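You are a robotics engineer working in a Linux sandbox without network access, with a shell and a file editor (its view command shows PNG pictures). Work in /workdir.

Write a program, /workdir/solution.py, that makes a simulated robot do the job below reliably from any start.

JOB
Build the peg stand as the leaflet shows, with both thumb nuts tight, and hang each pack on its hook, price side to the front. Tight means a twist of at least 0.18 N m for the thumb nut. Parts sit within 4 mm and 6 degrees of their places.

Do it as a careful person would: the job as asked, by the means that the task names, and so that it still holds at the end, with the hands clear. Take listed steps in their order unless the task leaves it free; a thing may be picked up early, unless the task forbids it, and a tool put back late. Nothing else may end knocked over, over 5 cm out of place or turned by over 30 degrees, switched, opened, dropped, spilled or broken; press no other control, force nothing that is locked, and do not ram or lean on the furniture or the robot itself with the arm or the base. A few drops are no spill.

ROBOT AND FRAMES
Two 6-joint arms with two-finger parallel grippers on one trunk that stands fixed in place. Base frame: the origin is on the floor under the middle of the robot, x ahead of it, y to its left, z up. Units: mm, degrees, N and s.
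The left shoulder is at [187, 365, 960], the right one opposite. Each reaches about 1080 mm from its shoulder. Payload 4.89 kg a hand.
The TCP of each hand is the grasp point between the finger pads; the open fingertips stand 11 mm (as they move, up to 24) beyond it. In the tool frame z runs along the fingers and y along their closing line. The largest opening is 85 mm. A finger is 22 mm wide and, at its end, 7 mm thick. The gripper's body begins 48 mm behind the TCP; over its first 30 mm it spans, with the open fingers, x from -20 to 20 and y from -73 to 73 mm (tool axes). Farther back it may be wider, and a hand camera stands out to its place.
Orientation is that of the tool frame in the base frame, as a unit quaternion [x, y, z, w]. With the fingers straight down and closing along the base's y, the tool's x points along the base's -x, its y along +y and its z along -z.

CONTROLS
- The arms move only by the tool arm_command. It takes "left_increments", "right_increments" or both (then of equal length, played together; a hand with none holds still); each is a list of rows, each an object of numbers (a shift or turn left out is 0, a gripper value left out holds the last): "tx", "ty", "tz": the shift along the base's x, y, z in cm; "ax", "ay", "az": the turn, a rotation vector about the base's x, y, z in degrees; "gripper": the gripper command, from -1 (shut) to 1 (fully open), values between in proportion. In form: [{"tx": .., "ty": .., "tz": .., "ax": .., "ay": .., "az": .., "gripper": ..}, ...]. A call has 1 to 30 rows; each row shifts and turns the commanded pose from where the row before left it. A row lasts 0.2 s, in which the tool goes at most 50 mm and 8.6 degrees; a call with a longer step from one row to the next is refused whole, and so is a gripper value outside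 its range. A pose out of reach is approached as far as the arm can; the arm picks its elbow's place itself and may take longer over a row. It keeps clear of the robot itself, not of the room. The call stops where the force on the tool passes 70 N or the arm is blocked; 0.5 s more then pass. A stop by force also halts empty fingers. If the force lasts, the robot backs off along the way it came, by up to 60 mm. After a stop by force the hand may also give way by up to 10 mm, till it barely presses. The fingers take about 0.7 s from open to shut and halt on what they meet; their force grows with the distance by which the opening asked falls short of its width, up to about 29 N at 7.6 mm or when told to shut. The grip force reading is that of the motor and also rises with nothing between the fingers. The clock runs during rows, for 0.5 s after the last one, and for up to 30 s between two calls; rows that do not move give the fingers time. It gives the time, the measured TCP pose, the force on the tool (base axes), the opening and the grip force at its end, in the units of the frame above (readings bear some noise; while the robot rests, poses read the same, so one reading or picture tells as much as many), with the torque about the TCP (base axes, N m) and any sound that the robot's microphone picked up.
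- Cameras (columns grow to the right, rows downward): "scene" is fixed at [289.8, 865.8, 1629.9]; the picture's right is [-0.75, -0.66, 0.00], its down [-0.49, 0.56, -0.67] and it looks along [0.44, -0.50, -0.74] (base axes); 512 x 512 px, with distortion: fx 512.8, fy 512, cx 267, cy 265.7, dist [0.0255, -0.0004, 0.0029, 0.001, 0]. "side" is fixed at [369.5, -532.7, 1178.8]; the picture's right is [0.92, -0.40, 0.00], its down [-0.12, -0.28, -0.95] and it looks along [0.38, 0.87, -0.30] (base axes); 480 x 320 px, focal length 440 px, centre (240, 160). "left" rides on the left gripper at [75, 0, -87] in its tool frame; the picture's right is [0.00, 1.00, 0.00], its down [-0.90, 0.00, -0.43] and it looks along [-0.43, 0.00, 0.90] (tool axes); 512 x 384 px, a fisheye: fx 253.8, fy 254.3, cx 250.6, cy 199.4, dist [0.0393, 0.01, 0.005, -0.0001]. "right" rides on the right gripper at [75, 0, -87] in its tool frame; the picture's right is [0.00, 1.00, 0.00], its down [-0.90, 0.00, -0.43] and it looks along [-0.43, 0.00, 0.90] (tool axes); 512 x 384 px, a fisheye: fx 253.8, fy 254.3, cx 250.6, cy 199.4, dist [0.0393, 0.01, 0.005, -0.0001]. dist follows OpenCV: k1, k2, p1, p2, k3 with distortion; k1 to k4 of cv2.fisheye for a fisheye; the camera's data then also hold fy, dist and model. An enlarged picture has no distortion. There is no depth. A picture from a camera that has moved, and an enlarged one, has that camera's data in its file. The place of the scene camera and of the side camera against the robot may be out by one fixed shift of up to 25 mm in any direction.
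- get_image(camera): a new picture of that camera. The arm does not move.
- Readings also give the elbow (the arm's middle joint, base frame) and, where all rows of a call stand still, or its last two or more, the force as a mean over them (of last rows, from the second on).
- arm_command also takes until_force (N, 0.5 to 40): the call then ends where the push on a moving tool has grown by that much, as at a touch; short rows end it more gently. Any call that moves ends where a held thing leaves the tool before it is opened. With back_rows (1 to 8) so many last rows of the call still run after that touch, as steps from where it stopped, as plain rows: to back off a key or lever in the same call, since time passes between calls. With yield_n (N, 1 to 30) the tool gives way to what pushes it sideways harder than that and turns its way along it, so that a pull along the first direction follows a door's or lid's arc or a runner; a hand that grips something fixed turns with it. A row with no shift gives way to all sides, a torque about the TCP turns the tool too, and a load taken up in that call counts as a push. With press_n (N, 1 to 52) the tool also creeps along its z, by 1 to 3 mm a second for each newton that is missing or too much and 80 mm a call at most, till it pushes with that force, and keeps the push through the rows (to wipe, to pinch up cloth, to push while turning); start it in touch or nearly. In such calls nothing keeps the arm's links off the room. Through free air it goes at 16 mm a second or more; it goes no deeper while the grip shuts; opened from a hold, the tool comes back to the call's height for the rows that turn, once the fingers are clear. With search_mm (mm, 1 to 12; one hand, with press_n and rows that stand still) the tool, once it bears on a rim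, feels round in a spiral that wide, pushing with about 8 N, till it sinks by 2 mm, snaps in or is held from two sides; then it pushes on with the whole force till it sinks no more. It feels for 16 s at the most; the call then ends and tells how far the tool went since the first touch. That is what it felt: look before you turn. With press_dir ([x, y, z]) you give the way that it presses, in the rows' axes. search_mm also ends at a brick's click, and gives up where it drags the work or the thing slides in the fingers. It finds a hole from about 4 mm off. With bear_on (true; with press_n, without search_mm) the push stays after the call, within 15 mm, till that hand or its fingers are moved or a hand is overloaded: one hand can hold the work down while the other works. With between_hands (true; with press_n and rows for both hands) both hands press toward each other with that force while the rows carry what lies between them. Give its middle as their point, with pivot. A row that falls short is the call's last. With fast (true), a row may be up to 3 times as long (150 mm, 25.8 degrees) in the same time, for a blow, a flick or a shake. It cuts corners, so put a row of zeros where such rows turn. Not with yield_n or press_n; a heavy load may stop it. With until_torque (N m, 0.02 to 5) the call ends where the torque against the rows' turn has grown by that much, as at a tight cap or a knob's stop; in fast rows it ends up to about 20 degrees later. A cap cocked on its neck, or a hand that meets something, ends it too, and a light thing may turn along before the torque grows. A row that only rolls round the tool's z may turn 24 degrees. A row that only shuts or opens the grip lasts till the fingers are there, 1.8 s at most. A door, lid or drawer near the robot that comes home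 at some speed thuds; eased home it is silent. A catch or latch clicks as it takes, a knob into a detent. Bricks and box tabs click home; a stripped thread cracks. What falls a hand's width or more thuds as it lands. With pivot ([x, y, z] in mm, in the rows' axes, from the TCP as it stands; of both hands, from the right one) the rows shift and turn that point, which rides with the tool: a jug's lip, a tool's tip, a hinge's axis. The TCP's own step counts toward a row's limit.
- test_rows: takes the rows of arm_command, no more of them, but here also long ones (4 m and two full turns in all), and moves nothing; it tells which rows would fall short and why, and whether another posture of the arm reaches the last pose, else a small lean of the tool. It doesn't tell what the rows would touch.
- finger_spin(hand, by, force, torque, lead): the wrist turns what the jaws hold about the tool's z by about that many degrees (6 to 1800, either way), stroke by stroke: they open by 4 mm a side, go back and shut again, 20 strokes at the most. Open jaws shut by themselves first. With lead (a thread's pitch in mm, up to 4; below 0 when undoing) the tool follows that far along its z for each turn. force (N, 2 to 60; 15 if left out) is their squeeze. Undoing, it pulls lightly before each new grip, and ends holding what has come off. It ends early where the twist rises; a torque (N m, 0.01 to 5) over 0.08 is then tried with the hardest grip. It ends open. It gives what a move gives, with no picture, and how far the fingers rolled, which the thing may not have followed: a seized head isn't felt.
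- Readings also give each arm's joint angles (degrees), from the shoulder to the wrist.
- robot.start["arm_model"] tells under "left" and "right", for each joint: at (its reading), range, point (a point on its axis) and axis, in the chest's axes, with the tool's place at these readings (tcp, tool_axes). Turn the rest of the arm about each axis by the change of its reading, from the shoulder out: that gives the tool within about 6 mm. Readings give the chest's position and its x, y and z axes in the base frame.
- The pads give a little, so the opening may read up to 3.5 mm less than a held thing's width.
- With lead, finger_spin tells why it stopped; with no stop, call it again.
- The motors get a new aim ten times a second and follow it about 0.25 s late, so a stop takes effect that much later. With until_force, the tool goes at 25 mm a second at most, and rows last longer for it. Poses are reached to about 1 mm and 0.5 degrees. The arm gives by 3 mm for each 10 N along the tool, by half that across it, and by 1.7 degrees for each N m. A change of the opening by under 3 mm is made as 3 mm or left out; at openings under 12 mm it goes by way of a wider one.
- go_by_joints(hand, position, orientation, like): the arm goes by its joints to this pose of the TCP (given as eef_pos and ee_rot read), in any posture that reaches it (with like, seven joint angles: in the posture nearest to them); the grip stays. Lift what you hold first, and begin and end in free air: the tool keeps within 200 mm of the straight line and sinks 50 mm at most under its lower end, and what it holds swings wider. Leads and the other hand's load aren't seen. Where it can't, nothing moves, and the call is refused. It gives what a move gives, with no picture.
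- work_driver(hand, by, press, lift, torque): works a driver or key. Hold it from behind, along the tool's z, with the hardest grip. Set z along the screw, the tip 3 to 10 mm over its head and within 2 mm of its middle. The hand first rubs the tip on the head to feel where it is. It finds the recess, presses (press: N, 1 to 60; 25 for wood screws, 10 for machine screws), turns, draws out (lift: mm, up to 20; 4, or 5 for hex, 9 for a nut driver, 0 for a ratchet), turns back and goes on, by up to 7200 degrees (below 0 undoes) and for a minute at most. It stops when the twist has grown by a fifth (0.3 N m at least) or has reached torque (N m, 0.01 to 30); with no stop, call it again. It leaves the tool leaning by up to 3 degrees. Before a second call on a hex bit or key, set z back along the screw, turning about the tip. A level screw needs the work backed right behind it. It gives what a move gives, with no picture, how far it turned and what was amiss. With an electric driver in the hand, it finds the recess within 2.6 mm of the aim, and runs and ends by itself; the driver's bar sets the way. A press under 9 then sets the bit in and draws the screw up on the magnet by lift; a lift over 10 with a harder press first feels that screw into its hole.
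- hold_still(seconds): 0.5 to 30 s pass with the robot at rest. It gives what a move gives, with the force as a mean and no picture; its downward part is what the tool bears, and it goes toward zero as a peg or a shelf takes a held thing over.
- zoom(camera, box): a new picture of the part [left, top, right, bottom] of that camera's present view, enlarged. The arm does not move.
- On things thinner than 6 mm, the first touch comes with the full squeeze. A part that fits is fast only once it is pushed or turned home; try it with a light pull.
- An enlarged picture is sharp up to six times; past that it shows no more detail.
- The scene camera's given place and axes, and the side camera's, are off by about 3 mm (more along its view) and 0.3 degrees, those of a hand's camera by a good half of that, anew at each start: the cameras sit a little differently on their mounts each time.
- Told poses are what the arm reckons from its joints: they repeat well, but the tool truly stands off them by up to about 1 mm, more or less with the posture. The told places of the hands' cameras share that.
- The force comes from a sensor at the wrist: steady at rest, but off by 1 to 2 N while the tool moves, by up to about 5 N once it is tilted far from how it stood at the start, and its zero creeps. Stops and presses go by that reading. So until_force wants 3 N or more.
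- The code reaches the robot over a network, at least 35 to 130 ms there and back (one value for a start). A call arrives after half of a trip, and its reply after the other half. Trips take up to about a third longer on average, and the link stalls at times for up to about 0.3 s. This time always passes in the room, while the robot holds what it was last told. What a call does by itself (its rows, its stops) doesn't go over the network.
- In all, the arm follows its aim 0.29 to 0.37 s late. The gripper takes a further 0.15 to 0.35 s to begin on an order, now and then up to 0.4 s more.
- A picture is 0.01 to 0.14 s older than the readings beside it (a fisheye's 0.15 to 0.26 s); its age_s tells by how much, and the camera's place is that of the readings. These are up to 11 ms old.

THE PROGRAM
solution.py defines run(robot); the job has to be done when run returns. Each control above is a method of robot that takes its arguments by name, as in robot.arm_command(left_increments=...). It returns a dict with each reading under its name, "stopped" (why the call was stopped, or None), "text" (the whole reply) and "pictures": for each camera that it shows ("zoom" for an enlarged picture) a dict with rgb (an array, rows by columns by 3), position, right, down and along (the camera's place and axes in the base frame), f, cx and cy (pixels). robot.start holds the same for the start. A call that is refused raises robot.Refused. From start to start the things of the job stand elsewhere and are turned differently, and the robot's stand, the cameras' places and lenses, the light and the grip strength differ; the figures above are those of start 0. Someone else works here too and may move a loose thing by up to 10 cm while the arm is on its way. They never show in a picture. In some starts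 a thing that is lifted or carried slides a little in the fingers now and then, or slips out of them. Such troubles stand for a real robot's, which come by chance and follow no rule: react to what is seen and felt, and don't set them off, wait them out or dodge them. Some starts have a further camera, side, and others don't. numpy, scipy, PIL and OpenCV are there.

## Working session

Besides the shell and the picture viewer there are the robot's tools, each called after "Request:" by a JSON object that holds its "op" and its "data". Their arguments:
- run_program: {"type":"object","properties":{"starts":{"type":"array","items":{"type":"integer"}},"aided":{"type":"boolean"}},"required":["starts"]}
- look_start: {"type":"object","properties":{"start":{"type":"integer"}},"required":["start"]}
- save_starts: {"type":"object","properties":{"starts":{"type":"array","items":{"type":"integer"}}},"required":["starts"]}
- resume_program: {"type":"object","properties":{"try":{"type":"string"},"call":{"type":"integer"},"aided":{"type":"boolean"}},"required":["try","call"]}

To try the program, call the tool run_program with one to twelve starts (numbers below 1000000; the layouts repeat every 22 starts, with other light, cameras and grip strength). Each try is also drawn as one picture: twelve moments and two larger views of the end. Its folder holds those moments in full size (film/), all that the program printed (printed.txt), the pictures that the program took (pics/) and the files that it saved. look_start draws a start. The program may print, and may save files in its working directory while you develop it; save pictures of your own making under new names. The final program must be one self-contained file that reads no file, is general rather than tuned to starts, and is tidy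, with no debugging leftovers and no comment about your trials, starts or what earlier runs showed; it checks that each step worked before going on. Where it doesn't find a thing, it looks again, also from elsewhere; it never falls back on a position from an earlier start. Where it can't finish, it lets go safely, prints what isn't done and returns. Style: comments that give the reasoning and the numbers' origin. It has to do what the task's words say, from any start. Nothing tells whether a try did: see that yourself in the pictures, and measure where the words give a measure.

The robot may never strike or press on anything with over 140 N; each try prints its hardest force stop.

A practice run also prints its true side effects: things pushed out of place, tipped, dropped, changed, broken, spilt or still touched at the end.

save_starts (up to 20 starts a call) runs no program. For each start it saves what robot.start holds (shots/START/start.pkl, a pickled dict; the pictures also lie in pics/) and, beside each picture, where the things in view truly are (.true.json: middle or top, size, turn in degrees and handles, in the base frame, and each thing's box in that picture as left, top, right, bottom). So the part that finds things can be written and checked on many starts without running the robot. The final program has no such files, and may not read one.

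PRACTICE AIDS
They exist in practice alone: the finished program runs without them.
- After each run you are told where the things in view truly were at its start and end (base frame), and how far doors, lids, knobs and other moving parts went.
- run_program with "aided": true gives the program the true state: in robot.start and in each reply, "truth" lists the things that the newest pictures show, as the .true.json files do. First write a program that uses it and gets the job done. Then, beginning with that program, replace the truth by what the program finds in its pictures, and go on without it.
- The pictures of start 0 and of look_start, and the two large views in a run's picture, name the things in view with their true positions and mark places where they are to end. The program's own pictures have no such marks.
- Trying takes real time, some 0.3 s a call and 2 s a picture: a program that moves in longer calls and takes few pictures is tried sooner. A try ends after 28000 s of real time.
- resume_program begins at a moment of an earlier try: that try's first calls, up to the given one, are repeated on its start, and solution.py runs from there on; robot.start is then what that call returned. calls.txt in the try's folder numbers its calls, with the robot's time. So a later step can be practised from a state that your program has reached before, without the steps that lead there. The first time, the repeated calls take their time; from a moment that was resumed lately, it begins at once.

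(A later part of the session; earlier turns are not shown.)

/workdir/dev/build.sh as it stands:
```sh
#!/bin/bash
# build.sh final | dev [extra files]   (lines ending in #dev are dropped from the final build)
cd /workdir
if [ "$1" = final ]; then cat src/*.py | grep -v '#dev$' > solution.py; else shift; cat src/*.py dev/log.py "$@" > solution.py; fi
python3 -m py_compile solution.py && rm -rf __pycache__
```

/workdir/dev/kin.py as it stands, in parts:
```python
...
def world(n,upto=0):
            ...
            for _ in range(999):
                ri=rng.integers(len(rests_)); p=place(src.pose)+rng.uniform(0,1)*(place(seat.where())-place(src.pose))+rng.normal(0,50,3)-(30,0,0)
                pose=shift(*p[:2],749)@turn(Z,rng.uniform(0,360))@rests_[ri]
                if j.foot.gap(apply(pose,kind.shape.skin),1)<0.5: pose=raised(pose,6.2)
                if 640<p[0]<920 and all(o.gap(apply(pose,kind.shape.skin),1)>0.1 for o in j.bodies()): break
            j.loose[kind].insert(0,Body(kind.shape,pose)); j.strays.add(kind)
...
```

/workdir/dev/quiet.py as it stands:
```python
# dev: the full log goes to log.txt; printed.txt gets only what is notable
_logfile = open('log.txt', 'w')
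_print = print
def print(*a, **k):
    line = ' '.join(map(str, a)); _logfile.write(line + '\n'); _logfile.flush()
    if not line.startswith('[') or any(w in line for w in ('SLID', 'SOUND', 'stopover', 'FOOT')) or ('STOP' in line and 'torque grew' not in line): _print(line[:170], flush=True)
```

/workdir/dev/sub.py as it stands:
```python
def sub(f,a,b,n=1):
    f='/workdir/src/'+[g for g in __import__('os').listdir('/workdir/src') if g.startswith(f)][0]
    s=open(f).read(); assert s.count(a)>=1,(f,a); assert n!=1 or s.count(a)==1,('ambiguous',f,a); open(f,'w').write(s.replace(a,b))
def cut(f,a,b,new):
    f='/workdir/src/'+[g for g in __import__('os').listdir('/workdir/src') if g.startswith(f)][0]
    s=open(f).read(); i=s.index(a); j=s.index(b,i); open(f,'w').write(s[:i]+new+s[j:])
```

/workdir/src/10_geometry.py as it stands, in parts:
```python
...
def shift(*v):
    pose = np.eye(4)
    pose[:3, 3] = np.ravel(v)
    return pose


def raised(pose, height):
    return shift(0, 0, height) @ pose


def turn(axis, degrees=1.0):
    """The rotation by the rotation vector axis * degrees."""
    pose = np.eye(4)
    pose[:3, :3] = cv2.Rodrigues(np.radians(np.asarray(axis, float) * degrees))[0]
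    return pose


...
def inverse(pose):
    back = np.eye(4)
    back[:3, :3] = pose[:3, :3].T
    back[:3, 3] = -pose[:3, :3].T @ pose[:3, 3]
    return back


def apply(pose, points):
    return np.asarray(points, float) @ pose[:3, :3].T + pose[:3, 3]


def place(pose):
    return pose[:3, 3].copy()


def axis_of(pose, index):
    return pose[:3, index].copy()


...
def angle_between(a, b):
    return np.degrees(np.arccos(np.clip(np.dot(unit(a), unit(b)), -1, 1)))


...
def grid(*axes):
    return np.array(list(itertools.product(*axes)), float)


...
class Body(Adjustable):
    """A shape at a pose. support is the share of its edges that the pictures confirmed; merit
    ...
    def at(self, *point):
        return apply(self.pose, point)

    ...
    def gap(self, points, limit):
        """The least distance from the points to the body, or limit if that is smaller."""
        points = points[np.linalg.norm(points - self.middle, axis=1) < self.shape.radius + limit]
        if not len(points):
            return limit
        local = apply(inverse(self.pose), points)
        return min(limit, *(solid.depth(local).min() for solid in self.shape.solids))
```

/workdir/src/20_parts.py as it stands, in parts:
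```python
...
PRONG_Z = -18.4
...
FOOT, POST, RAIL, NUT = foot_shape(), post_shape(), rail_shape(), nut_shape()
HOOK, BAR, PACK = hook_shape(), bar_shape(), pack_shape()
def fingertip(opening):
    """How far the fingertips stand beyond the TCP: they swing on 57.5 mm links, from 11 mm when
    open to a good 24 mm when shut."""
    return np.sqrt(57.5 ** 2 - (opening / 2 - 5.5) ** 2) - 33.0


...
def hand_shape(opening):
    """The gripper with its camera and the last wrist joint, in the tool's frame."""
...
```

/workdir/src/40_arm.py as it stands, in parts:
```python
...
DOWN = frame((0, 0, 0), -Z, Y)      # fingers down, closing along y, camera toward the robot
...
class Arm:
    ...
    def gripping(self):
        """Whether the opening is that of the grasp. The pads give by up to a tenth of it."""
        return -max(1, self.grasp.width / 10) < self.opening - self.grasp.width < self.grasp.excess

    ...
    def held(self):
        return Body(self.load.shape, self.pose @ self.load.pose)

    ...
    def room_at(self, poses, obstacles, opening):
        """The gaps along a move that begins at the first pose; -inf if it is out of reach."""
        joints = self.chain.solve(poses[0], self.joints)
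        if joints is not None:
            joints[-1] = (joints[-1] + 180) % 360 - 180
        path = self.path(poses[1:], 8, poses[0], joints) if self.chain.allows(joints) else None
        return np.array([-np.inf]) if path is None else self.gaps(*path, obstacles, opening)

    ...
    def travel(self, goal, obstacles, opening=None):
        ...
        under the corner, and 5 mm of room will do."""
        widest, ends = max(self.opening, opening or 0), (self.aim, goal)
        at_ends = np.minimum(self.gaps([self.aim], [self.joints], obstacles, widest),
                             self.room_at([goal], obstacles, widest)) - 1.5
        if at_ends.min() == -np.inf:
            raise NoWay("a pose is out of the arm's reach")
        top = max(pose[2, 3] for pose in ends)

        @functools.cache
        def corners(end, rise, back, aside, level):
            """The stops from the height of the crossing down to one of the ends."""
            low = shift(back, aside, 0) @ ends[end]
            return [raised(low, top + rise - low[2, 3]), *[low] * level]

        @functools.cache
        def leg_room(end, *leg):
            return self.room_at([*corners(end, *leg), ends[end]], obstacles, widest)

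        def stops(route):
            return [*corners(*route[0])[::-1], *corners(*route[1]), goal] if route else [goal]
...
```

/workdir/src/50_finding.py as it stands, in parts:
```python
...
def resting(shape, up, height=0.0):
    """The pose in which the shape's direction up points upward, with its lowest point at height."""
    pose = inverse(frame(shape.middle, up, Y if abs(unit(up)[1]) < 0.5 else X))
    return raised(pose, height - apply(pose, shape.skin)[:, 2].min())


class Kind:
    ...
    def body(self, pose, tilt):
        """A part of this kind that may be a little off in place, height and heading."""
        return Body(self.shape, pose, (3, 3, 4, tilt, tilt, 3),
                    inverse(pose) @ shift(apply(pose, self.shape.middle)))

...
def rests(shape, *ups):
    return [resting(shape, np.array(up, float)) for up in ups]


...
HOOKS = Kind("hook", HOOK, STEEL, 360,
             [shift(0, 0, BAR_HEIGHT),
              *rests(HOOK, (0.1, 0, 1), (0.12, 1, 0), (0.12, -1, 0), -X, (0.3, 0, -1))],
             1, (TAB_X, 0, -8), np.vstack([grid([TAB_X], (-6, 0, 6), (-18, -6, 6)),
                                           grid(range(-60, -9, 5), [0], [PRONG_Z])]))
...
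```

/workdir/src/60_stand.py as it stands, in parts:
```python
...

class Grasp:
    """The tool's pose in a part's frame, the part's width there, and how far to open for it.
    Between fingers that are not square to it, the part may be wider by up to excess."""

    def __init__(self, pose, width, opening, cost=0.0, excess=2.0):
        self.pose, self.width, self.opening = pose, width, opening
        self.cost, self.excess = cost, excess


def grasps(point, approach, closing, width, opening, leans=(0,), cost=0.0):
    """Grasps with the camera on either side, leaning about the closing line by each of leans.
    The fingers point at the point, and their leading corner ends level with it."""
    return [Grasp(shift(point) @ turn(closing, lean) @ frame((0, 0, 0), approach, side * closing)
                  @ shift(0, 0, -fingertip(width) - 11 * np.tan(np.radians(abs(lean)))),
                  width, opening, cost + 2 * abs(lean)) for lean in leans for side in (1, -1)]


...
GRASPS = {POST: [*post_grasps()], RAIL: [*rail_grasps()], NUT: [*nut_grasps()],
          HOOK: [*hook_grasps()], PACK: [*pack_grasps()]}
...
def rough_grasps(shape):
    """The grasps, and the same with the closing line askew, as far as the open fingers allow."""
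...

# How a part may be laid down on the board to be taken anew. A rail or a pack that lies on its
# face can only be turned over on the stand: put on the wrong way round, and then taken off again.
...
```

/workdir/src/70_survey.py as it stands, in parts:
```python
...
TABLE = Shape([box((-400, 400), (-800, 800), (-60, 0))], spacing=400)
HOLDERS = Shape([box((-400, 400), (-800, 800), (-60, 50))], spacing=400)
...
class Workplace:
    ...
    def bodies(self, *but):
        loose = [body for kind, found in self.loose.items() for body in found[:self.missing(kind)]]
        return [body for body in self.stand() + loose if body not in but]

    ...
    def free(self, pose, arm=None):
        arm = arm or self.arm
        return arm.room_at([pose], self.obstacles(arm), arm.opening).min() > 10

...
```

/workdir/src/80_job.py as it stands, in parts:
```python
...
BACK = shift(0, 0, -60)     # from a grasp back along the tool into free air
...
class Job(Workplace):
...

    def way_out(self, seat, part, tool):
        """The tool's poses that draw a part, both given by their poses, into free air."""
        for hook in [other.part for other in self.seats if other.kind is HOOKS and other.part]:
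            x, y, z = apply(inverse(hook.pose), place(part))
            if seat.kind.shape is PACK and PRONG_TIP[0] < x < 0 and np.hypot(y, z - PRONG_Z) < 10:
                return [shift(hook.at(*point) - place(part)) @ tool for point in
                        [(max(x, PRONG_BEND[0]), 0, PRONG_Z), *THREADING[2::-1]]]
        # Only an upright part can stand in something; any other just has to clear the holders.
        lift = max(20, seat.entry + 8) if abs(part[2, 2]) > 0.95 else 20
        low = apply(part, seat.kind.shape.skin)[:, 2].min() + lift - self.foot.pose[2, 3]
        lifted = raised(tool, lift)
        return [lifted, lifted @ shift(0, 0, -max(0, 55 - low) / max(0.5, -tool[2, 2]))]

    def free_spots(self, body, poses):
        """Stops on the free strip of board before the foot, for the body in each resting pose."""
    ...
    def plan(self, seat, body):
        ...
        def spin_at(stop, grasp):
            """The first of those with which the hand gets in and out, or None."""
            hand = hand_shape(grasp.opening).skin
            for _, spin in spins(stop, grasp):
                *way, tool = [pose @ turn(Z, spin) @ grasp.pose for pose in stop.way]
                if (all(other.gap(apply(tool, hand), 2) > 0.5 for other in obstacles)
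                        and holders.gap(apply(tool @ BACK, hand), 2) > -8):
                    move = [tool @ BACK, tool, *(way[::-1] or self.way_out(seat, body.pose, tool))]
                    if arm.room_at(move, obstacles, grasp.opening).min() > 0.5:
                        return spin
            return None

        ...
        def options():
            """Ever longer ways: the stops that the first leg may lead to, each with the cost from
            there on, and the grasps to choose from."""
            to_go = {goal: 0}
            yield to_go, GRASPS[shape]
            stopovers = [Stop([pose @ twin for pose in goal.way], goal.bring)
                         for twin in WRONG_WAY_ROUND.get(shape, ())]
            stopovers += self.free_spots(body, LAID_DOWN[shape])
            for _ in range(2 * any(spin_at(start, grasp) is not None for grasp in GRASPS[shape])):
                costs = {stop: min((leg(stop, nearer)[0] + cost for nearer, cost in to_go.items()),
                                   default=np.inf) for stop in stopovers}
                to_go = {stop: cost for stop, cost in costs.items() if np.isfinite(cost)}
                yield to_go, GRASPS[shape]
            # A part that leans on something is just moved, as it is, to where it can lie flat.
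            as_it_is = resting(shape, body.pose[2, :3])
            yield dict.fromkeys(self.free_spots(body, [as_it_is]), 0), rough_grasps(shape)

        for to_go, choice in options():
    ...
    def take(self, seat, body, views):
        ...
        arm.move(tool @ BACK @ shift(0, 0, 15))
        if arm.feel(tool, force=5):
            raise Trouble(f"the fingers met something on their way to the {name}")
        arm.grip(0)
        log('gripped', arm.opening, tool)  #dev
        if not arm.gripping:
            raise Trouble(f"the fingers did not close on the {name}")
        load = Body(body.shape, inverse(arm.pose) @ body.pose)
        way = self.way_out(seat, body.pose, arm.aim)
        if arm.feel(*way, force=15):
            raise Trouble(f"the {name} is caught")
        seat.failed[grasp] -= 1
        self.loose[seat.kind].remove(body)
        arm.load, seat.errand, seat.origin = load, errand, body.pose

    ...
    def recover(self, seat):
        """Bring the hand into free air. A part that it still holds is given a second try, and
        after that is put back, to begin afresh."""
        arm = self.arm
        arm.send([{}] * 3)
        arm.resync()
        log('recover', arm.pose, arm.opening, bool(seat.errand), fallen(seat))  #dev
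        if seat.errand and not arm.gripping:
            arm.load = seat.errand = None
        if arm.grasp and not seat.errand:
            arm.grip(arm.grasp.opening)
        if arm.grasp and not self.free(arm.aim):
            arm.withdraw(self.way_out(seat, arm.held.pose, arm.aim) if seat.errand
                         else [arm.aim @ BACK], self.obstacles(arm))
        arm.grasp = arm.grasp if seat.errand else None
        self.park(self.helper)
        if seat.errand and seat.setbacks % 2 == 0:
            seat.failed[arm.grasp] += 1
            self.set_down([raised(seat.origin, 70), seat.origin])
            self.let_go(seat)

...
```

```bash
cd /workdir && cat > dev/t21.py <<'E'
# share of fallen poses for which some grasp is feasible at the start
import sys
exec(open('/workdir/dev/kin.py').read().split("if __name__")[0])
def feasible(j,seat,body,choice):
    arm=j.arm; holders,obst=Body(HOLDERS,j.foot.pose),[Body(TABLE,j.foot.pose),*j.bodies(body)]
    for g in sorted(choice,key=lambda g:g.cost):
        hand=hand_shape(g.opening).skin
        for spin in range(0,360,max(seat.kind.symmetry,30)):
            tool=body.pose@turn(Z,spin)@g.pose
            if tool[2,2]>=.05: continue
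            if all(o.gap(apply(tool,hand),2)>.5 for o in obst) and holders.gap(apply(tool@BACK,hand),2)>-8:
                if arm.room_at([tool@BACK,tool,*j.way_out(seat,body.pose,tool)],obst,g.opening).min()>.5: return True
    return False
k=int(sys.argv[1]); n=int(sys.argv[2]); x0,x1,y0,y1=map(float,sys.argv[3:7]); rng=np.random.default_rng(5); res=[]
j=world(0,k); seat=j.seats[k]; kind=seat.kind; j.loose[kind].pop(0)
rests_={POST:rests(POST,X),RAIL:rests(RAIL,Z,-Z,X),NUT:rests(NUT,Z,-Z,-Z,X),HOOK:HOOKS.rests[1:],PACK:rests(PACK,-X,X,(-1,0,.25),(1,0,.25))}[kind.shape]
for i in range(n):
    for _ in range(999):
        ri=rng.integers(len(rests_)); p=rng.uniform((x0,y0),(x1,y1)); yaw=rng.uniform(0,360)
        pose=shift(*p,749)@turn(Z,yaw)@rests_[ri]
        if j.foot.gap(apply(pose,kind.shape.skin),1)<0.5: pose=raised(pose,6.2)
        if all(o.gap(apply(pose,kind.shape.skin),1)>0.1 for o in j.bodies()): break
    b=Body(kind.shape,pose); a=feasible(j,seat,b,GRASPS[kind.shape]); r=a or feasible(j,seat,b,rough_grasps(kind.shape)); res.append((a,r))
    if not r: print('  none: rest',ri,p.round(),'origin',place(pose).round(),'yaw',round(yaw),flush=True)
print(seat.name,np.mean(res,axis=0))
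E
(OMP_NUM_THREADS=1 timeout 500 python3 dev/t21.py 6 60 800 935 220 560 > /tmp/a.txt &  (OMP_NUM_THREADS=1 timeout 250 python3 dev/t21.py 4 60 800 945 150 560; OMP_NUM_THREADS=1 timeout 250 python3 dev/t21.py 1 60 700 945 150 700;  OMP_NUM_THREADS=1 timeout 250 python3 dev/t21.py 9 60 700 900 50 500) > /tmp/b.txt; wait); cat /tmp/a.txt /tmp/b.txt
```

```text
  none: rest 3 [909. 395.] origin [907. 403. 754.] yaw 103
  none: rest 0 [914. 353.] origin [881. 355. 782.] yaw 177
  none: rest 4 [928. 356.] origin [896. 369. 761.] yaw 337
  none: rest 0 [908. 349.] origin [900. 317. 776.] yaw 257
  none: rest 3 [909. 272.] origin [907. 264. 754.] yaw 257
  none: rest 3 [914. 356.] origin [907. 354. 754.] yaw 199
  none: rest 3 [929. 328.] origin [923. 332. 754.] yaw 145
  none: rest 2 [925. 331.] origin [919. 365. 760.] yaw 356
  none: rest 0 [920. 383.] origin [889. 393. 776.] yaw 164
  none: rest 3 [854. 422.] origin [853. 414. 761.] yaw 265
  none: rest 2 [893. 457.] origin [884. 490. 766.] yaw 2
  none: rest 1 [920. 339.] origin [889. 322. 766.] yaw 132
  none: rest 3 [892. 487.] origin [899. 484. 761.] yaw 339
  none: rest 3 [866. 423.] origin [865. 416. 761.] yaw 263
middle hook [0.63 0.77]
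  none: rest 0 [922. 311.] origin [922. 311. 749.] yaw 177
  none: rest 3 [873. 329.] origin [875. 337. 770.] yaw 73
  none: rest 2 [917. 280.] origin [917. 280. 765.] yaw 54
  none: rest 0 [916. 306.] origin [916. 306. 749.] yaw 257
  none: rest 2 [923. 315.] origin [923. 315. 765.] yaw 199
  none: rest 2 [880. 194.] origin [880. 194. 765.] yaw 311
  none: rest 2 [899. 472.] origin [899. 472. 771.] yaw 339
  none: rest 3 [843. 332.] origin [842. 340. 770.] yaw 94
  none: rest 3 [807. 157.] origin [807. 165. 764.] yaw 89
right thumb nut [0.78 0.85]
right post [1. 1.]
  none: rest 1 [886. 358.] origin [889. 314. 766.] yaw 94
green pack [0.95 0.98]
```

```bash
cd /workdir && python3 - <<'E'
exec(open('dev/sub.py').read())
cut('60', 'class Grasp:', 'def grasps(point', '''class Grasp:
    """The tool's pose in a part's frame, the part's width there, and how far to open for it. In
    a rough grasp the part may turn as the fingers close."""

    def __init__(self, pose, width, opening, cost=0.0, rough=False):
        self.pose, self.width, self.opening = pose, width, opening
        self.cost, self.rough = cost, rough


''')
cut('60','\n\n@functools.cache\ndef rough_grasps','# How a part may be laid down','''HANDLES = {POST: grid([0], [0], (65, 95, 125)), RAIL: grid([0], (-37, 37), [12]), NUT: [10 * Z],
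           HOOK: [(-2, 0, -8), (-25, 0, PRONG_Z)], PACK: [-58 * Z]}


def rough_grasps(body, first_roll):
    """Pinches at the part's handles from all directions that suit the arm, square or not."""
    skin = np.vstack([solid.skin(3) for solid in body.shape.solids])
    card = (np.abs(skin[:, 0]) < 2) & (body.shape is PACK)
    for point, pitch, azimuth, roll, depth in itertools.product(
            HANDLES[body.shape], (10, 25, 40, 55), range(-60, 61, 30), range(0, 360, 30), (4, -1, -6)):
        tips = (inverse(body.pose) @ shift(body.at(*point)) @ turn(Z, azimuth) @ turn(Y, -pitch)
                @ DOWN @ turn(Z, first_roll + roll) @ shift(0, 0, depth))
        x, y, z = apply(inverse(tips), skin).T
        between, on_pads = (np.abs(x) < 12) & (z < 0), (np.abs(x) < 10) & (z < -3) & ~card
        # The widest place has to lie well on the pads, or they would squeeze the part out.
        if on_pads.any() and np.ptp(y[between]) < min(50, np.ptp(y[on_pads]) + 1):
            width, middle = np.ptp(y[between]), (y[between].min() + y[between].max()) / 2
            yield Grasp(tips @ shift(0, middle, -fingertip(width)), width, 4 * round(width / 4) + 12,
                        3 * width - 5 * depth, rough=True)


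''')
sub('40', '''        return -max(1, self.grasp.width / 10) < self.opening - self.grasp.width < self.grasp.excess''',
'''        if self.grasp.rough:
            return 1 < self.opening < self.grasp.opening - 3
        return -max(1, self.grasp.width / 10) < self.opening - self.grasp.width < 2''')
sub('80','''            # A part that leans on something is just moved, as it is, to where it can lie flat.
            as_it_is = resting(shape, body.pose[2, :3])
            yield dict.fromkeys(self.free_spots(body, [as_it_is]), 0), rough_grasps(shape)
''','''            # A part that leans on something or lies behind the stand is just moved, as it is, to
            # where it can lie free. Each setback brings other pinches.
            yield (dict.fromkeys(self.free_spots(body, [resting(shape, body.pose[2, :3])]), 0),
                   [*rough_grasps(body, 11 * seat.setbacks)])
''')
E
sed -i 's/rough_grasps(kind.shape)/[*rough_grasps(b,0)]/' dev/t21.py
(OMP_NUM_THREADS=1 timeout 500 python3 dev/t21.py 6 60 800 935 220 560 > /tmp/a.txt &  (OMP_NUM_THREADS=1 timeout 250 python3 dev/t21.py 4 60 800 945 150 560; OMP_NUM_THREADS=1 timeout 250 python3 dev/t21.py 9 60 700 900 50 500) > /tmp/b.txt; wait); cat /tmp/a.txt /tmp/b.txt
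```

```text
  none: rest 0 [914. 353.] origin [881. 355. 782.] yaw 177
  none: rest 1 [894. 373.] origin [929. 375. 766.] yaw 288
  none: rest 4 [928. 356.] origin [896. 369. 761.] yaw 337
  none: rest 0 [908. 349.] origin [900. 317. 776.] yaw 257
  none: rest 0 [920. 383.] origin [889. 393. 776.] yaw 164
  none: rest 2 [893. 457.] origin [884. 490. 766.] yaw 2
  none: rest 3 [892. 487.] origin [899. 484. 761.] yaw 339
  none: rest 4 [898. 402.] origin [912. 370. 767.] yaw 114
  none: rest 0 [856. 425.] origin [889. 421. 782.] yaw 353
  none: rest 2 [919. 362.] origin [900. 333. 766.] yaw 134
middle hook [0.63 0.83]
  none: rest 2 [899. 472.] origin [899. 472. 771.] yaw 339
right thumb nut [0.78 0.98]
  none: rest 2 [805. 303.] origin [762. 306. 786.] yaw 177
  none: rest 1 [886. 358.] origin [889. 314. 766.] yaw 94
  none: rest 3 [848. 371.] origin [832. 331. 786.] yaw 68
green pack [0.95 0.95]
```

```bash
cd /workdir && cat > dev/t22.py <<'E'
import sys
exec(open('/workdir/dev/kin.py').read().split("if __name__")[0])
j=world(0,6); seat=j.seats[6]; kind=seat.kind; j.loose[kind].pop(0); arm=j.arm
for ri,p,yaw in ((0,(914,353),177),(1,(894,373),288),(4,(928,356),337),(0,(856,425),353),(2,(893,457),2),(4,(898,402),114)):
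    pose=shift(*p,749)@turn(Z,yaw)@HOOKS.rests[1:][ri]
    if j.foot.gap(apply(pose,kind.shape.skin),1)<0.5: pose=raised(pose,6.2)
    body=Body(HOOK,pose); holders,obst=Body(HOLDERS,j.foot.pose),[Body(TABLE,j.foot.pose),*j.bodies(body)]; names=['table','foot','lp','rp','rail','ln','rn','hook']+['x']*9
    C=collections.Counter()
    for g in rough_grasps(body,0):
        tool=pose@g.pose; hand=hand_shape(g.opening).skin; pitch=round(angle_between(axis_of(tool,2),-Z))
        gaps=[o.gap(apply(tool,hand),2) for o in obst]
        if min(gaps)<=.5: C[pitch,names[np.argmin(gaps)]]+=1; continue
        if holders.gap(apply(tool@BACK,hand),2)<=-8: C[pitch,'holders']+=1; continue
        r=arm.room_at([tool@BACK,tool],obst,g.opening)
        if r.min()<=.5: C[pitch,'in:'+('reach' if len(r)==1 else names[np.argmin(r)])]+=1; continue
        r=arm.room_at([tool,*j.way_out(seat,pose,tool)],obst,g.opening)
        if r.min()<=.5: C[pitch,'out:'+('reach' if len(r)==1 else names[np.argmin(r)])]+=1; continue
        C[pitch,'ok']+=1
    print(ri,p,sorted(C.items()))
E
OMP_NUM_THREADS=1 python3 dev/t22.py
```

```text
0 (914, 353) [((10, 'rail'), 184), ((10, 'rp'), 8), ((25, 'foot'), 6), ((25, 'in:rail'), 2), ((25, 'in:reach'), 1), ((25, 'lp'), 3), ((25, 'rail'), 101), ((25, 'rn'), 8), ((25, 'rp'), 5), ((25, 'table'), 2), ((40, 'foot'), 12), ((40, 'hook'), 4), ((40, 'in:rail'), 6), ((40, 'in:reach'), 5), ((40, 'lp'), 3), ((40, 'out:rail'), 10), ((40, 'rail'), 35), ((40, 'rp'), 2), ((40, 'table'), 43), ((55, 'foot'), 18), ((55, 'holders'), 10), ((55, 'in:reach'), 3), ((55, 'lp'), 4), ((55, 'out:rail'), 4), ((55, 'rail'), 1), ((55, 'rp'), 10), ((55, 'table'), 62)]
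1 (894, 373) [((10, 'in:rail'), 7), ((10, 'in:reach'), 1), ((10, 'lp'), 2), ((10, 'rail'), 60), ((25, 'lp'), 2), ((25, 'rail'), 32), ((40, 'in:rail'), 4), ((40, 'in:reach'), 2), ((40, 'lp'), 2), ((40, 'rail'), 6), ((40, 'rp'), 2), ((40, 'table'), 8), ((55, 'foot'), 5), ((55, 'rail'), 5), ((55, 'table'), 18)]
4 (928, 356) [((10, 'rail'), 92), ((25, 'ln'), 16), ((25, 'rail'), 30), ((25, 'rn'), 6), ((40, 'foot'), 14), ((40, 'hook'), 1), ((40, 'in:rail'), 11), ((40, 'in:reach'), 5), ((40, 'lp'), 15), ((40, 'out:rail'), 2), ((40, 'rail'), 13), ((40, 'rp'), 3), ((40, 'table'), 2), ((55, 'foot'), 14), ((55, 'holders'), 3), ((55, 'hook'), 1), ((55, 'in:reach'), 1), ((55, 'lp'), 12), ((55, 'rail'), 9), ((55, 'table'), 42)]
0 (856, 425) [((10, 'hook'), 10), ((10, 'ln'), 12), ((10, 'lp'), 44), ((10, 'rail'), 100), ((25, 'foot'), 2), ((25, 'lp'), 24), ((25, 'rail'), 56), ((40, 'foot'), 4), ((40, 'hook'), 5), ((40, 'in:hook'), 2), ((40, 'lp'), 18), ((40, 'out:rail'), 2), ((40, 'rail'), 7), ((55, 'foot'), 6), ((55, 'holders'), 3), ((55, 'hook'), 1), ((55, 'in:reach'), 2), ((55, 'lp'), 11), ((55, 'rail'), 1), ((55, 'table'), 10)]
2 (893, 457) [((10, 'foot'), 18), ((10, 'lp'), 42), ((10, 'rail'), 4), ((25, 'foot'), 10), ((25, 'lp'), 33), ((25, 'rail'), 9), ((40, 'foot'), 7), ((40, 'lp'), 15), ((40, 'rail'), 5), ((40, 'table'), 7), ((55, 'foot'), 21), ((55, 'holders'), 1), ((55, 'lp'), 5), ((55, 'table'), 27)]
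4 (898, 402) [((10, 'lp'), 4), ((10, 'rail'), 94), ((25, 'ln'), 11), ((25, 'lp'), 8), ((25, 'rail'), 25), ((25, 'rn'), 8), ((25, 'rp'), 4), ((40, 'hook'), 2), ((40, 'in:hook'), 1), ((40, 'in:rail'), 3), ((40, 'in:rn'), 1), ((40, 'lp'), 12), ((40, 'rail'), 4), ((40, 'rp'), 7), ((55, 'foot'), 7), ((55, 'lp'), 9), ((55, 'rail'), 1), ((55, 'rp'), 3)]
```

```bash
cd /workdir && python3 - <<'E'
exec(open('dev/sub.py').read())
sub('60','HOOK: [(-2, 0, -8), (-25, 0, PRONG_Z)]','HOOK: [(-2, 0, -8), *grid((-25, -45), [0], [PRONG_Z])]')
sub('60','''            HANDLES[body.shape], (10, 25, 40, 55), range(-60, 61, 30), range(0, 360, 30), (4, -1, -6)):''',
'''            HANDLES[body.shape], (5, 20, 35, 44, 52), range(-60, 61, 30), range(0, 360, 30),
            (4, -1, -6)):''')
sub('80','''    def way_out(self, seat, part, tool):
        """The tool's poses that draw a part, both given by their poses, into free air."""''',
'''    def way_out(self, seat, grasp, part, tool):
        """The tool's poses that draw a part, both given by their poses, into free air."""''')
sub('80','''        # Only an upright part can stand in something; any other just has to clear the holders.
        lift = max(20, seat.entry + 8) if abs(part[2, 2]) > 0.95 else 20
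''','''        # Only an upright part can stand in something; any other just has to clear the holders.
        # A rough grasp is mostly made under the rail, with little room overhead.
        lift = 8 if grasp.rough else max(20, (seat.entry + 8) * (abs(part[2, 2]) > 0.95))
''')
sub('80','''                    move = [tool @ BACK, tool, *(way[::-1] or self.way_out(seat, body.pose, tool))]
                    if arm.room_at(move, obstacles, grasp.opening).min() > 0.5:''',
'''                    out = way[::-1] or self.way_out(seat, grasp, body.pose, tool)
                    if arm.room_at([tool @ BACK, tool, *out], obstacles, grasp.opening).min() > 0.5:''')
sub('80','self.way_out(seat, body.pose, arm.aim)','self.way_out(seat, grasp, body.pose, arm.aim)')
sub('80','self.way_out(seat, arm.held.pose, arm.aim)','self.way_out(seat, arm.grasp, arm.held.pose, arm.aim)')
E
sed -i 's/j.way_out(seat,body.pose,tool)/j.way_out(seat,g,body.pose,tool)/' dev/t21.py
python3 - <<'E'
s=open('/workdir/dev/kin.py').read()
s=s.replace("p=place(src.pose)+rng.uniform(0,1)*(place(seat.where())-place(src.pose))+rng.normal(0,50,3)-(30,0,0)","p=place(src.pose)+rng.uniform(0,1)*(place(seat.where())-place(src.pose))+rng.normal(0,50,3)-(30,0,0)\n                if len(sys.argv)>4: p=rng.uniform((850,220,0),(935,540,0))")
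s=s.replace("640<p[0]<920","640<p[0]<940")
open('/workdir/dev/kin.py','w').write(s)
E
(OMP_NUM_THREADS=1 timeout 500 python3 dev/t21.py 6 60 800 935 220 560 > /tmp/a.txt &  OMP_NUM_THREADS=1 timeout 500 python3 dev/kin.py 3,4,6,7 16 2 behind > /tmp/b.txt; wait); cat /tmp/a.txt /tmp/b.txt
```

```text
  none: rest 2 [893. 457.] origin [884. 490. 766.] yaw 2
  none: rest 3 [892. 487.] origin [899. 484. 761.] yaw 339
middle hook [0.63 0.97]
0 right hook rest 1 [885 422] z [-0.4 -0.9  0. ] FAIL the hand cannot take the hook as it lies  5s
1 right thumb nut rest 0 [907 491] z [0. 0. 1.] FAIL the hand cannot take the thumb nut as it lies  27s
2 middle hook rest 3 [920 379] z [-0.5  0.8  0. ] ok stopg644/18ROUGH stopg59/191 g1/24 h0 80s
3 middle hook rest 3 [864 277] z [0.8 0.7 0. ] ok stopg90/242 stopg59/191 g0/24 h0 59s
4 right hook rest 0 [902 381] z [-0.   0.1  1. ] ok stopg355/71ROUGH g1/24 h0 9s
5 left thumb nut rest 3 [897 233] z [-0.9  0.4  0. ] FAIL the hand cannot take the thumb nut as it lies  7s
6 middle hook rest 1 [931 239] z [-0.9 -0.4  0. ] ok stopg14/81ROUGH stopg37/118 g1/34 h0 117s
7 right hook rest 3 [923 474] z [ 1.  -0.1  0. ] FAIL there is no clear way for the arm stopg97/124ROUGH 88s
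8 left thumb nut rest 2 [887 477] z [ 0.  0. -1.] FAIL the hand cannot take the thumb nut as it lies  13s
9 middle hook rest 2 [910 281] z [ 0.2 -1.   0. ] FAIL the hand cannot take the hook as it lies  2s
10 right thumb nut rest 0 [871 368] z [0. 0. 1.] ok g5/113 h4 2s
11 left thumb nut rest 0 [857 370] z [0. 0. 1.] ok g5/113 h0 3s
12 right hook rest 3 [898 527] z [-0.1 -1.   0. ] ok stopg85/156 stopg59/191 g0/24 h0 68s
```

```bash
cd /workdir && cat > dev/t23.py <<'E'
import sys
exec(open('/workdir/dev/kin.py').read().split("if __name__")[0])
rng=np.random.default_rng(2); want=[int(v) for v in sys.argv[1].split(',')]
for i in range(max(want)+1):
    k=int(rng.choice([3,4,6,7])); j=world(rng.integers(12),k); seat=j.seats[k]; kind=seat.kind
    rests_={NUT:rests(NUT,Z,-Z,-Z,X),HOOK:HOOKS.rests[1:]}[kind.shape]; src=j.loose[kind].pop(0)
    for _ in range(999):
        ri=rng.integers(len(rests_)); rng.uniform(0,1); rng.normal(0,50,3); p=rng.uniform((850,220,0),(935,540,0))
        pose=shift(*p[:2],749)@turn(Z,rng.uniform(0,360))@rests_[ri]
        if j.foot.gap(apply(pose,kind.shape.skin),1)<0.5: pose=raised(pose,6.2)
        if 640<p[0]<940 and all(o.gap(apply(pose,kind.shape.skin),1)>0.1 for o in j.bodies()): break
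    if i not in want: continue
    body=Body(kind.shape,pose); arm=j.arm; holders,obst=Body(HOLDERS,j.foot.pose),[Body(TABLE,j.foot.pose),*j.bodies(body)]; names=['table','foot','lp','rp','rail']+['x']*19
    C=collections.Counter()
    for g in rough_grasps(body,0):
        tool=pose@g.pose; hand=hand_shape(g.opening).skin; pitch=round(angle_between(axis_of(tool,2),-Z))
        gaps=[o.gap(apply(tool,hand),2) for o in obst]
        if min(gaps)<=.5: C[names[np.argmin(gaps)]]+=1; continue
        if holders.gap(apply(tool@BACK,hand),2)<=-8: C['holders']+=1; continue
        r=arm.room_at([tool@BACK,tool],obst,g.opening)
        if r.min()<=.5: C['in:'+('reach' if len(r)==1 else names[np.argmin(r)])]+=1; continue
        r=arm.room_at([tool,*j.way_out(seat,g,pose,tool)],obst,g.opening)
        if r.min()<=.5: C['out:'+('reach' if len(r)==1 else names[np.argmin(r)])]+=1; continue
        C['ok',pitch]+=1
    print(i,seat.name,ri,p.round(),place(pose).round(),dict(C),len([*j.free_spots(body,[resting(body.shape,pose[2,:3])])]))
E
OMP_NUM_THREADS=1 python3 dev/t23.py 0,1,5,7,8,9
```

```text
0 right hook 1 [886. 423.   0.] [913. 402. 766.] {'lp': 90, 'in:rail': 9, 'x': 36, 'rail': 177, 'table': 47, 'foot': 19, 'in:x': 3, 'in:reach': 1, 'rp': 10} 8
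1 right thumb nut 0 [908. 492.   0.] [908. 492. 749.] {'lp': 185, 'rail': 28, 'foot': 73, 'table': 68} 8
5 left thumb nut 3 [897. 233.   0.] [904. 230. 770.] {'rp': 196, 'foot': 46, 'rail': 14, 'x': 50, 'table': 2} 8
7 right hook 3 [924. 474.   0.] [931. 473. 754.] {'x': 132, 'lp': 562, 'rail': 238, 'in:rail': 21, 'in:x': 3, ('ok', 5): 2, 'foot': 18, 'table': 34} 8
8 left thumb nut 2 [888. 477.   0.] [888. 477. 771.] {'lp': 134, 'foot': 136, 'rail': 31, 'table': 73} 8
9 middle hook 2 [911. 282.   0.] [880. 266. 766.] {'rp': 181, 'rail': 15, 'foot': 78, 'table': 60, 'x': 4} 8
```

```bash
cd /workdir && python3 - <<'E'
exec(open('dev/sub.py').read())
sub('60','range(-60, 61, 30), range(0, 360, 30),','range(-90, 91, 30), range(0, 360, 30),')
E
(OMP_NUM_THREADS=1 python3 dev/t23.py 0,1,5,7,8,9 > /tmp/a.txt &  OMP_NUM_THREADS=1 timeout 400 python3 dev/kin.py 3,4,6,7 10 2 behind > /tmp/b.txt; wait); cat /tmp/a.txt /tmp/b.txt
```

```text
0 right hook 1 [886. 423.   0.] [913. 402. 766.] {'in:rail': 34, 'in:x': 7, 'rail': 193, 'lp': 107, 'x': 37, 'in:reach': 3, ('ok', 20): 1, 'table': 63, 'foot': 20, 'rp': 11} 8
1 right thumb nut 0 [908. 492.   0.] [908. 492. 749.] {'lp': 257, 'rail': 37, 'x': 8, 'table': 111, 'foot': 89} 8
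5 left thumb nut 3 [897. 233.   0.] [904. 230. 770.] {'rp': 266, 'foot': 67, 'rail': 45, 'x': 82, 'table': 4} 8
7 right hook 3 [924. 474.   0.] [931. 473. 754.] {'lp': 764, 'in:rail': 75, 'x': 173, 'rail': 305, 'in:x': 45, ('ok', 5): 2, 'table': 70, 'foot': 20, 'holders': 1, 'in:reach': 5} 8
8 left thumb nut 2 [888. 477.   0.] [888. 477. 771.] {'lp': 178, 'foot': 188, 'rail': 43, 'table': 107, 'rp': 6} 8
9 middle hook 2 [911. 282.   0.] [880. 266. 766.] {'rp': 220, 'rail': 15, 'foot': 98, 'table': 66, 'x': 7} 8
0 right hook rest 1 [885 422] z [-0.4 -0.9  0. ] FAIL the hand cannot take the hook as it lies  9s
1 right thumb nut rest 0 [907 491] z [0. 0. 1.] FAIL the hand cannot take the thumb nut as it lies  37s
2 middle hook rest 3 [920 379] z [-0.5  0.8  0. ] ok stopg347/9ROUGH stopg59/191 g1/24 h0 291s
3 middle hook rest 3 [864 277] z [0.8 0.7 0. ] ok stopg90/242 stopg59/191 g0/24 h0 50s
4 right hook rest 0 [902 381] z [-0.   0.1  1. ] ok stopg511/71ROUGH g1/24 h0 10s
```

```bash
cd /workdir && python3 - <<'E'
exec(open('dev/sub.py').read())
sub('60','(5, 20, 35, 44, 52), range(-90, 91, 30), range(0, 360, 30),','(-10, 5, 20, 35, 44, 52), range(-60, 61, 30), range(0, 360, 30),')
E
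(OMP_NUM_THREADS=1 python3 dev/t23.py 0,1,5,7,8,9 > /tmp/a.txt &  OMP_NUM_THREADS=1 timeout 300 python3 dev/kin.py 3,4,6,7 6 2 behind > /tmp/b.txt; wait); cat /tmp/a.txt /tmp/b.txt
```

```text
0 right hook 1 [886. 423.   0.] [913. 402. 766.] {'rail': 185, ('ok', 10): 15, 'in:x': 15, 'in:reach': 14, 'in:rail': 22, 'x': 39, 'lp': 102, 'table': 47, 'foot': 19, 'rp': 10} 8
1 right thumb nut 0 [908. 492.   0.] [908. 492. 749.] {'in:rail': 8, 'lp': 247, ('ok', 10): 14, 'in:reach': 2, 'in:x': 4, 'rail': 28, 'foot': 73, 'table': 68} 8
5 left thumb nut 3 [897. 233.   0.] [904. 230. 770.] {'rp': 278, 'foot': 53, 'rail': 15, 'in:reach': 2, 'x': 50, 'table': 2} 8
7 right hook 3 [924. 474.   0.] [931. 473. 754.] {('ok', 10): 31, 'in:x': 11, 'table': 54, 'in:rail': 53, 'in:reach': 86, 'lp': 729, 'rail': 318, 'x': 142, ('ok', 5): 2, 'foot': 18} 8
8 left thumb nut 2 [888. 477.   0.] [888. 477. 771.] {'lp': 182, 'rail': 43, 'foot': 164, 'in:rail': 2, 'table': 73} 8
9 middle hook 2 [911. 282.   0.] [880. 266. 766.] {'rp': 240, 'x': 6, 'foot': 90, 'rail': 28, 'table': 60, 'in:x': 1, 'in:reach': 1} 8
0 right hook rest 1 [885 422] z [-0.4 -0.9  0. ] FAIL there is no clear way for the arm stopg28/68ROUGH 79s
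1 right thumb nut rest 0 [907 491] z [0. 0. 1.] ok stopg38/78ROUGH g0/0 h0 117s
2 middle hook rest 3 [920 379] z [-0.5  0.8  0. ] FAIL there is no clear way for the arm stopg304/10ROUGH 93s
```

```bash
cd /workdir && python3 - <<'E'
exec(open('dev/sub.py').read())
sub('60','''            yield Grasp(tips @ shift(0, middle, -fingertip(width)), width, 4 * round(width / 4) + 12,
                        3 * width - 5 * depth, rough=True)''','''            # Behind the stand, an upright hand is at the very end of its reach.
            yield Grasp(tips @ shift(0, middle, -fingertip(width)), width, 4 * round(width / 4) + 12,
                        3 * width - 5 * depth + 200 * (pitch < 10), rough=True)''')
E
dev/build.sh dev dev/quiet.py dev/inject.py
```

```text
(no output)
```

Request:
{"op": "run_program", "data": {"starts": [8,9], "aided": true}}

```text
start 8: the program crashed; ended at 848 s after 304 calls; force stops 0; side effects: none; picture: runs/027_start8/film.png
truly, at the start (base frame, mm): stand post middle [710.0, 700.0, 854.0], turned -90.0 degrees; stand post middle [710.0, 610.0, 854.0], turned -90.0 degrees; notched rail middle [625.0, 408.0, 760.0], turned 99.0 degrees; display hook middle [861.0, 745.0, 781.0], turned -90.0 degrees; tea infuser pack middle [855.0, 68.0, 805.0], turned -90.0 degrees; display hook middle [861.0, 670.0, 781.0], turned -90.0 degrees; bottle stopper pack middle [855.0, -19.0, 805.0], turned -90.0 degrees; display hook middle [861.0, 595.0, 781.0], turned -90.0 degrees; oil pourer pack middle [855.0, 155.0, 805.0], turned -90.0 degrees; thumb nut middle [715.0, 130.0, 758.0], turned -90.0 degrees; thumb nut middle [715.0, 45.0, 758.0], turned -90.0 degrees; tea towel middle [773.0, -147.0, 780.0], its own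 corners [[745.0, -114.0, 745.0], [868.0, -192.0, 745.0], [837.0, -108.0, 745.0], [672.0, -121.0, 745.0]], 17% lying open; blue towel tub middle [790.0, -165.0, 767.0], turned -90.0 degrees
truly, at the end (base frame, mm): stand post middle [860.0, 240.0, 860.0], turned 90.0 degrees; stand post middle [860.0, 500.0, 860.0], turned 0.0 degrees; notched rail middle [860.0, 369.0, 942.0], turned -90.0 degrees; display hook middle [861.0, 745.0, 781.0], turned -90.0 degrees; tea infuser pack middle [855.0, 68.0, 805.0], turned -90.0 degrees; display hook middle [861.0, 670.0, 781.0], turned -90.0 degrees; bottle stopper pack middle [855.0, -19.0, 805.0], turned -90.0 degrees; display hook middle [861.0, 595.0, 781.0], turned -90.0 degrees; oil pourer pack middle [849.0, 154.0, 805.0], turned -90.0 degrees; thumb nut middle [815.0, 482.0, 764.0], turned -107.0 degrees; thumb nut middle [715.0, 45.0, 758.0], turned -90.0 degrees; brown work board middle [795.0, 370.0, 764.0], turned -90.0 degrees; stand foot middle [823.0, 370.0, 769.0], turned -90.0 degrees
INJECTED drop at [859. 500. 988.]
left post: a move stopped: the held thing left the tool
INJECTED drop at [859. 240. 987.]
right post: a move stopped: the held thing left the tool
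[147 370s] plan stopover 21 111.35 139.04 [622.2 425.5 757.1]r[-100.9  -41.8 -100.8] 
[223 647s] SOUND heard: thud
INJECTED drop at [ 759.  385. 1028.]
rail: a move stopped: the held thing left the tool
[290 830s] SOUND heard: thud
INJECTED drop at [ 861.  500. 1025.]
left thumb nut: a move stopped: the held thing left the tool
Traceback (most recent call last):
  File "solution.py", line 2158, in run
    attempt(job.build)
    ~~~~~~~^^^^^^^^^^^
  File "solution.py", line 2146, in attempt
    step()
    ~~~~^^
  File "solution.py", line 2126, in build
    self.fill(seat)
    ~~~~~~~~~^^^^^^
  File "solution.py", line 2052, in fill
    self.resurvey(seat)
    ~~~~~~~~~~~~~^^^^^^
  File "solution.py", line 1627, in resurvey
    views, kind = self.survey(), seat.kind
                  ~~~~~~~~~~~^^
  File "solution.py", line 1585, in survey
    views.append(self.arm.look(self.foot.at(-65, aside, 0), 215))
                 ~~~~~~~~~~~~~^^^^^^^^^^^^^^^^^^^^^^^^^^^^^^^^^^
  File "solution.py", line 1004, in look
    reply = self.link.call("zoom", camera=self.side,
  File "solution.py", line 2249, in _call_in_time
    if _time.time() - _T0 > DEV_LIMIT: raise RuntimeError('dev time limit')
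                                       ^^^^^^^^^^^^^^^^^^^^^^^^^^^^^^^^^^^^
RuntimeError: dev time limit

start 9: the program crashed; ended at 1151 s after 428 calls; force stops 0; side effects: none; picture: runs/027_start9/film.png
truly, at the start (base frame, mm): stand post middle [710.0, 700.0, 854.0], turned -90.0 degrees; stand post middle [710.0, 610.0, 854.0], turned -90.0 degrees; notched rail middle [647.0, 400.0, 761.0], turned 85.0 degrees; display hook middle [861.0, 745.0, 781.0], turned -90.0 degrees; tea infuser pack middle [855.0, 68.0, 805.0], turned -90.0 degrees; display hook middle [861.0, 670.0, 781.0], turned -90.0 degrees; bottle stopper pack middle [855.0, -19.0, 805.0], turned -90.0 degrees; display hook middle [861.0, 595.0, 781.0], turned -90.0 degrees; oil pourer pack middle [855.0, 155.0, 805.0], turned -90.0 degrees; thumb nut middle [703.0, 120.0, 758.0], turned -170.0 degrees; thumb nut middle [715.0, 45.0, 758.0], turned -90.0 degrees; tea towel middle [773.0, -147.0, 780.0], its own corners [[745.0, -114.0, 745.0], [868.0, -192.0, 745.0], [837.0, -108.0, 745.0], [672.0, -121.0, 745.0]], 17% lying open; blue towel tub middle [790.0, -165.0, 767.0], turned -90.0 degrees
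truly, at the end (base frame, mm): stand post middle [860.0, 500.0, 860.0], turned -92.0 degrees; stand post middle [860.0, 240.0, 860.0], turned 178.0 degrees; notched rail middle [860.0, 370.0, 942.0], turned 90.0 degrees; display hook middle [861.0, 745.0, 781.0], turned -90.0 degrees; tea infuser pack middle [855.0, 68.0, 805.0], turned -90.0 degrees; display hook middle [861.0, 670.0, 781.0], turned -90.0 degrees; bottle stopper pack middle [855.0, -19.0, 805.0], turned -90.0 degrees; display hook middle [861.0, 595.0, 781.0], turned -90.0 degrees; oil pourer pack middle [855.0, 155.0, 805.0], turned -90.0 degrees; thumb nut middle [860.0, 500.0, 964.0], turned 163.0 degrees; thumb nut middle [860.0, 240.0, 964.0], turned -94.0 degrees; stand foot middle [823.0, 370.0, 769.0], turned -90.0 degrees; brown work board middle [795.0, 370.0, 764.0], turned -90.0 degrees; peg stand leaflet middle [1120.0, 351.0, 873.0], turned -95.0 degrees; tea towel middle [773.0, -147.0, 780.0], its own corners [[745.0, -114.0, 745.0], [868.0, -192.0, 745.0], [837.0, -108.0, 745.0], [672.0, -121.0, 745.0]], 17% lying open
INJECTED drop at [858. 500. 987.]
left post: a move stopped: the held thing left the tool
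[87 201s] plan stopover 7 83.34 149.41 [696.5 225.5 755.8]r[-69.3 -69.3 -69.3] 
INJECTED drop at [696. 318. 830.]
right post: a move stopped: the held thing left the tool
[199 552s] SOUND heard: thud
INJECTED drop at [ 743.  386. 1023.]
rail: a move stopped: the held thing left the tool
[313 861s] STOP the twist at the wrist rose to the torque asked for
[314 875s] STOP the twist at the wrist rose to the torque asked for
[342 935s] SOUND heard: thud
INJECTED drop at [ 714.  125. 1021.]
right thumb nut: a move stopped: the held thing left the tool
Traceback (most recent call last):
  File "solution.py", line 2158, in run
    attempt(job.build)
    ~~~~~~~^^^^^^^^^^^
  File "solution.py", line 2146, in attempt
    step()
    ~~~~^^
  File "solution.py", line 2126, in build
    self.fill(seat)
    ~~~~~~~~~^^^^^^
  File "solution.py", line 2074, in fill
    self.tighten(seat)
    ~~~~~~~~~~~~^^^^^^
  File "solution.py", line 2027, in tighten
    arm.twist(FIRM)
    ~~~~~~~~~^^^^^^
  File "solution.py", line 894, in twist
    reply = self.link.call("finger_spin", hand=self.side, by=120, force=60, torque=torque,
  File "solution.py", line 2249, in _call_in_time
    if _time.time() - _T0 > DEV_LIMIT: raise RuntimeError('dev time limit')
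                                       ^^^^^^^^^^^^^^^^^^^^^^^^^^^^^^^^^^^^
RuntimeError: dev time limit
```

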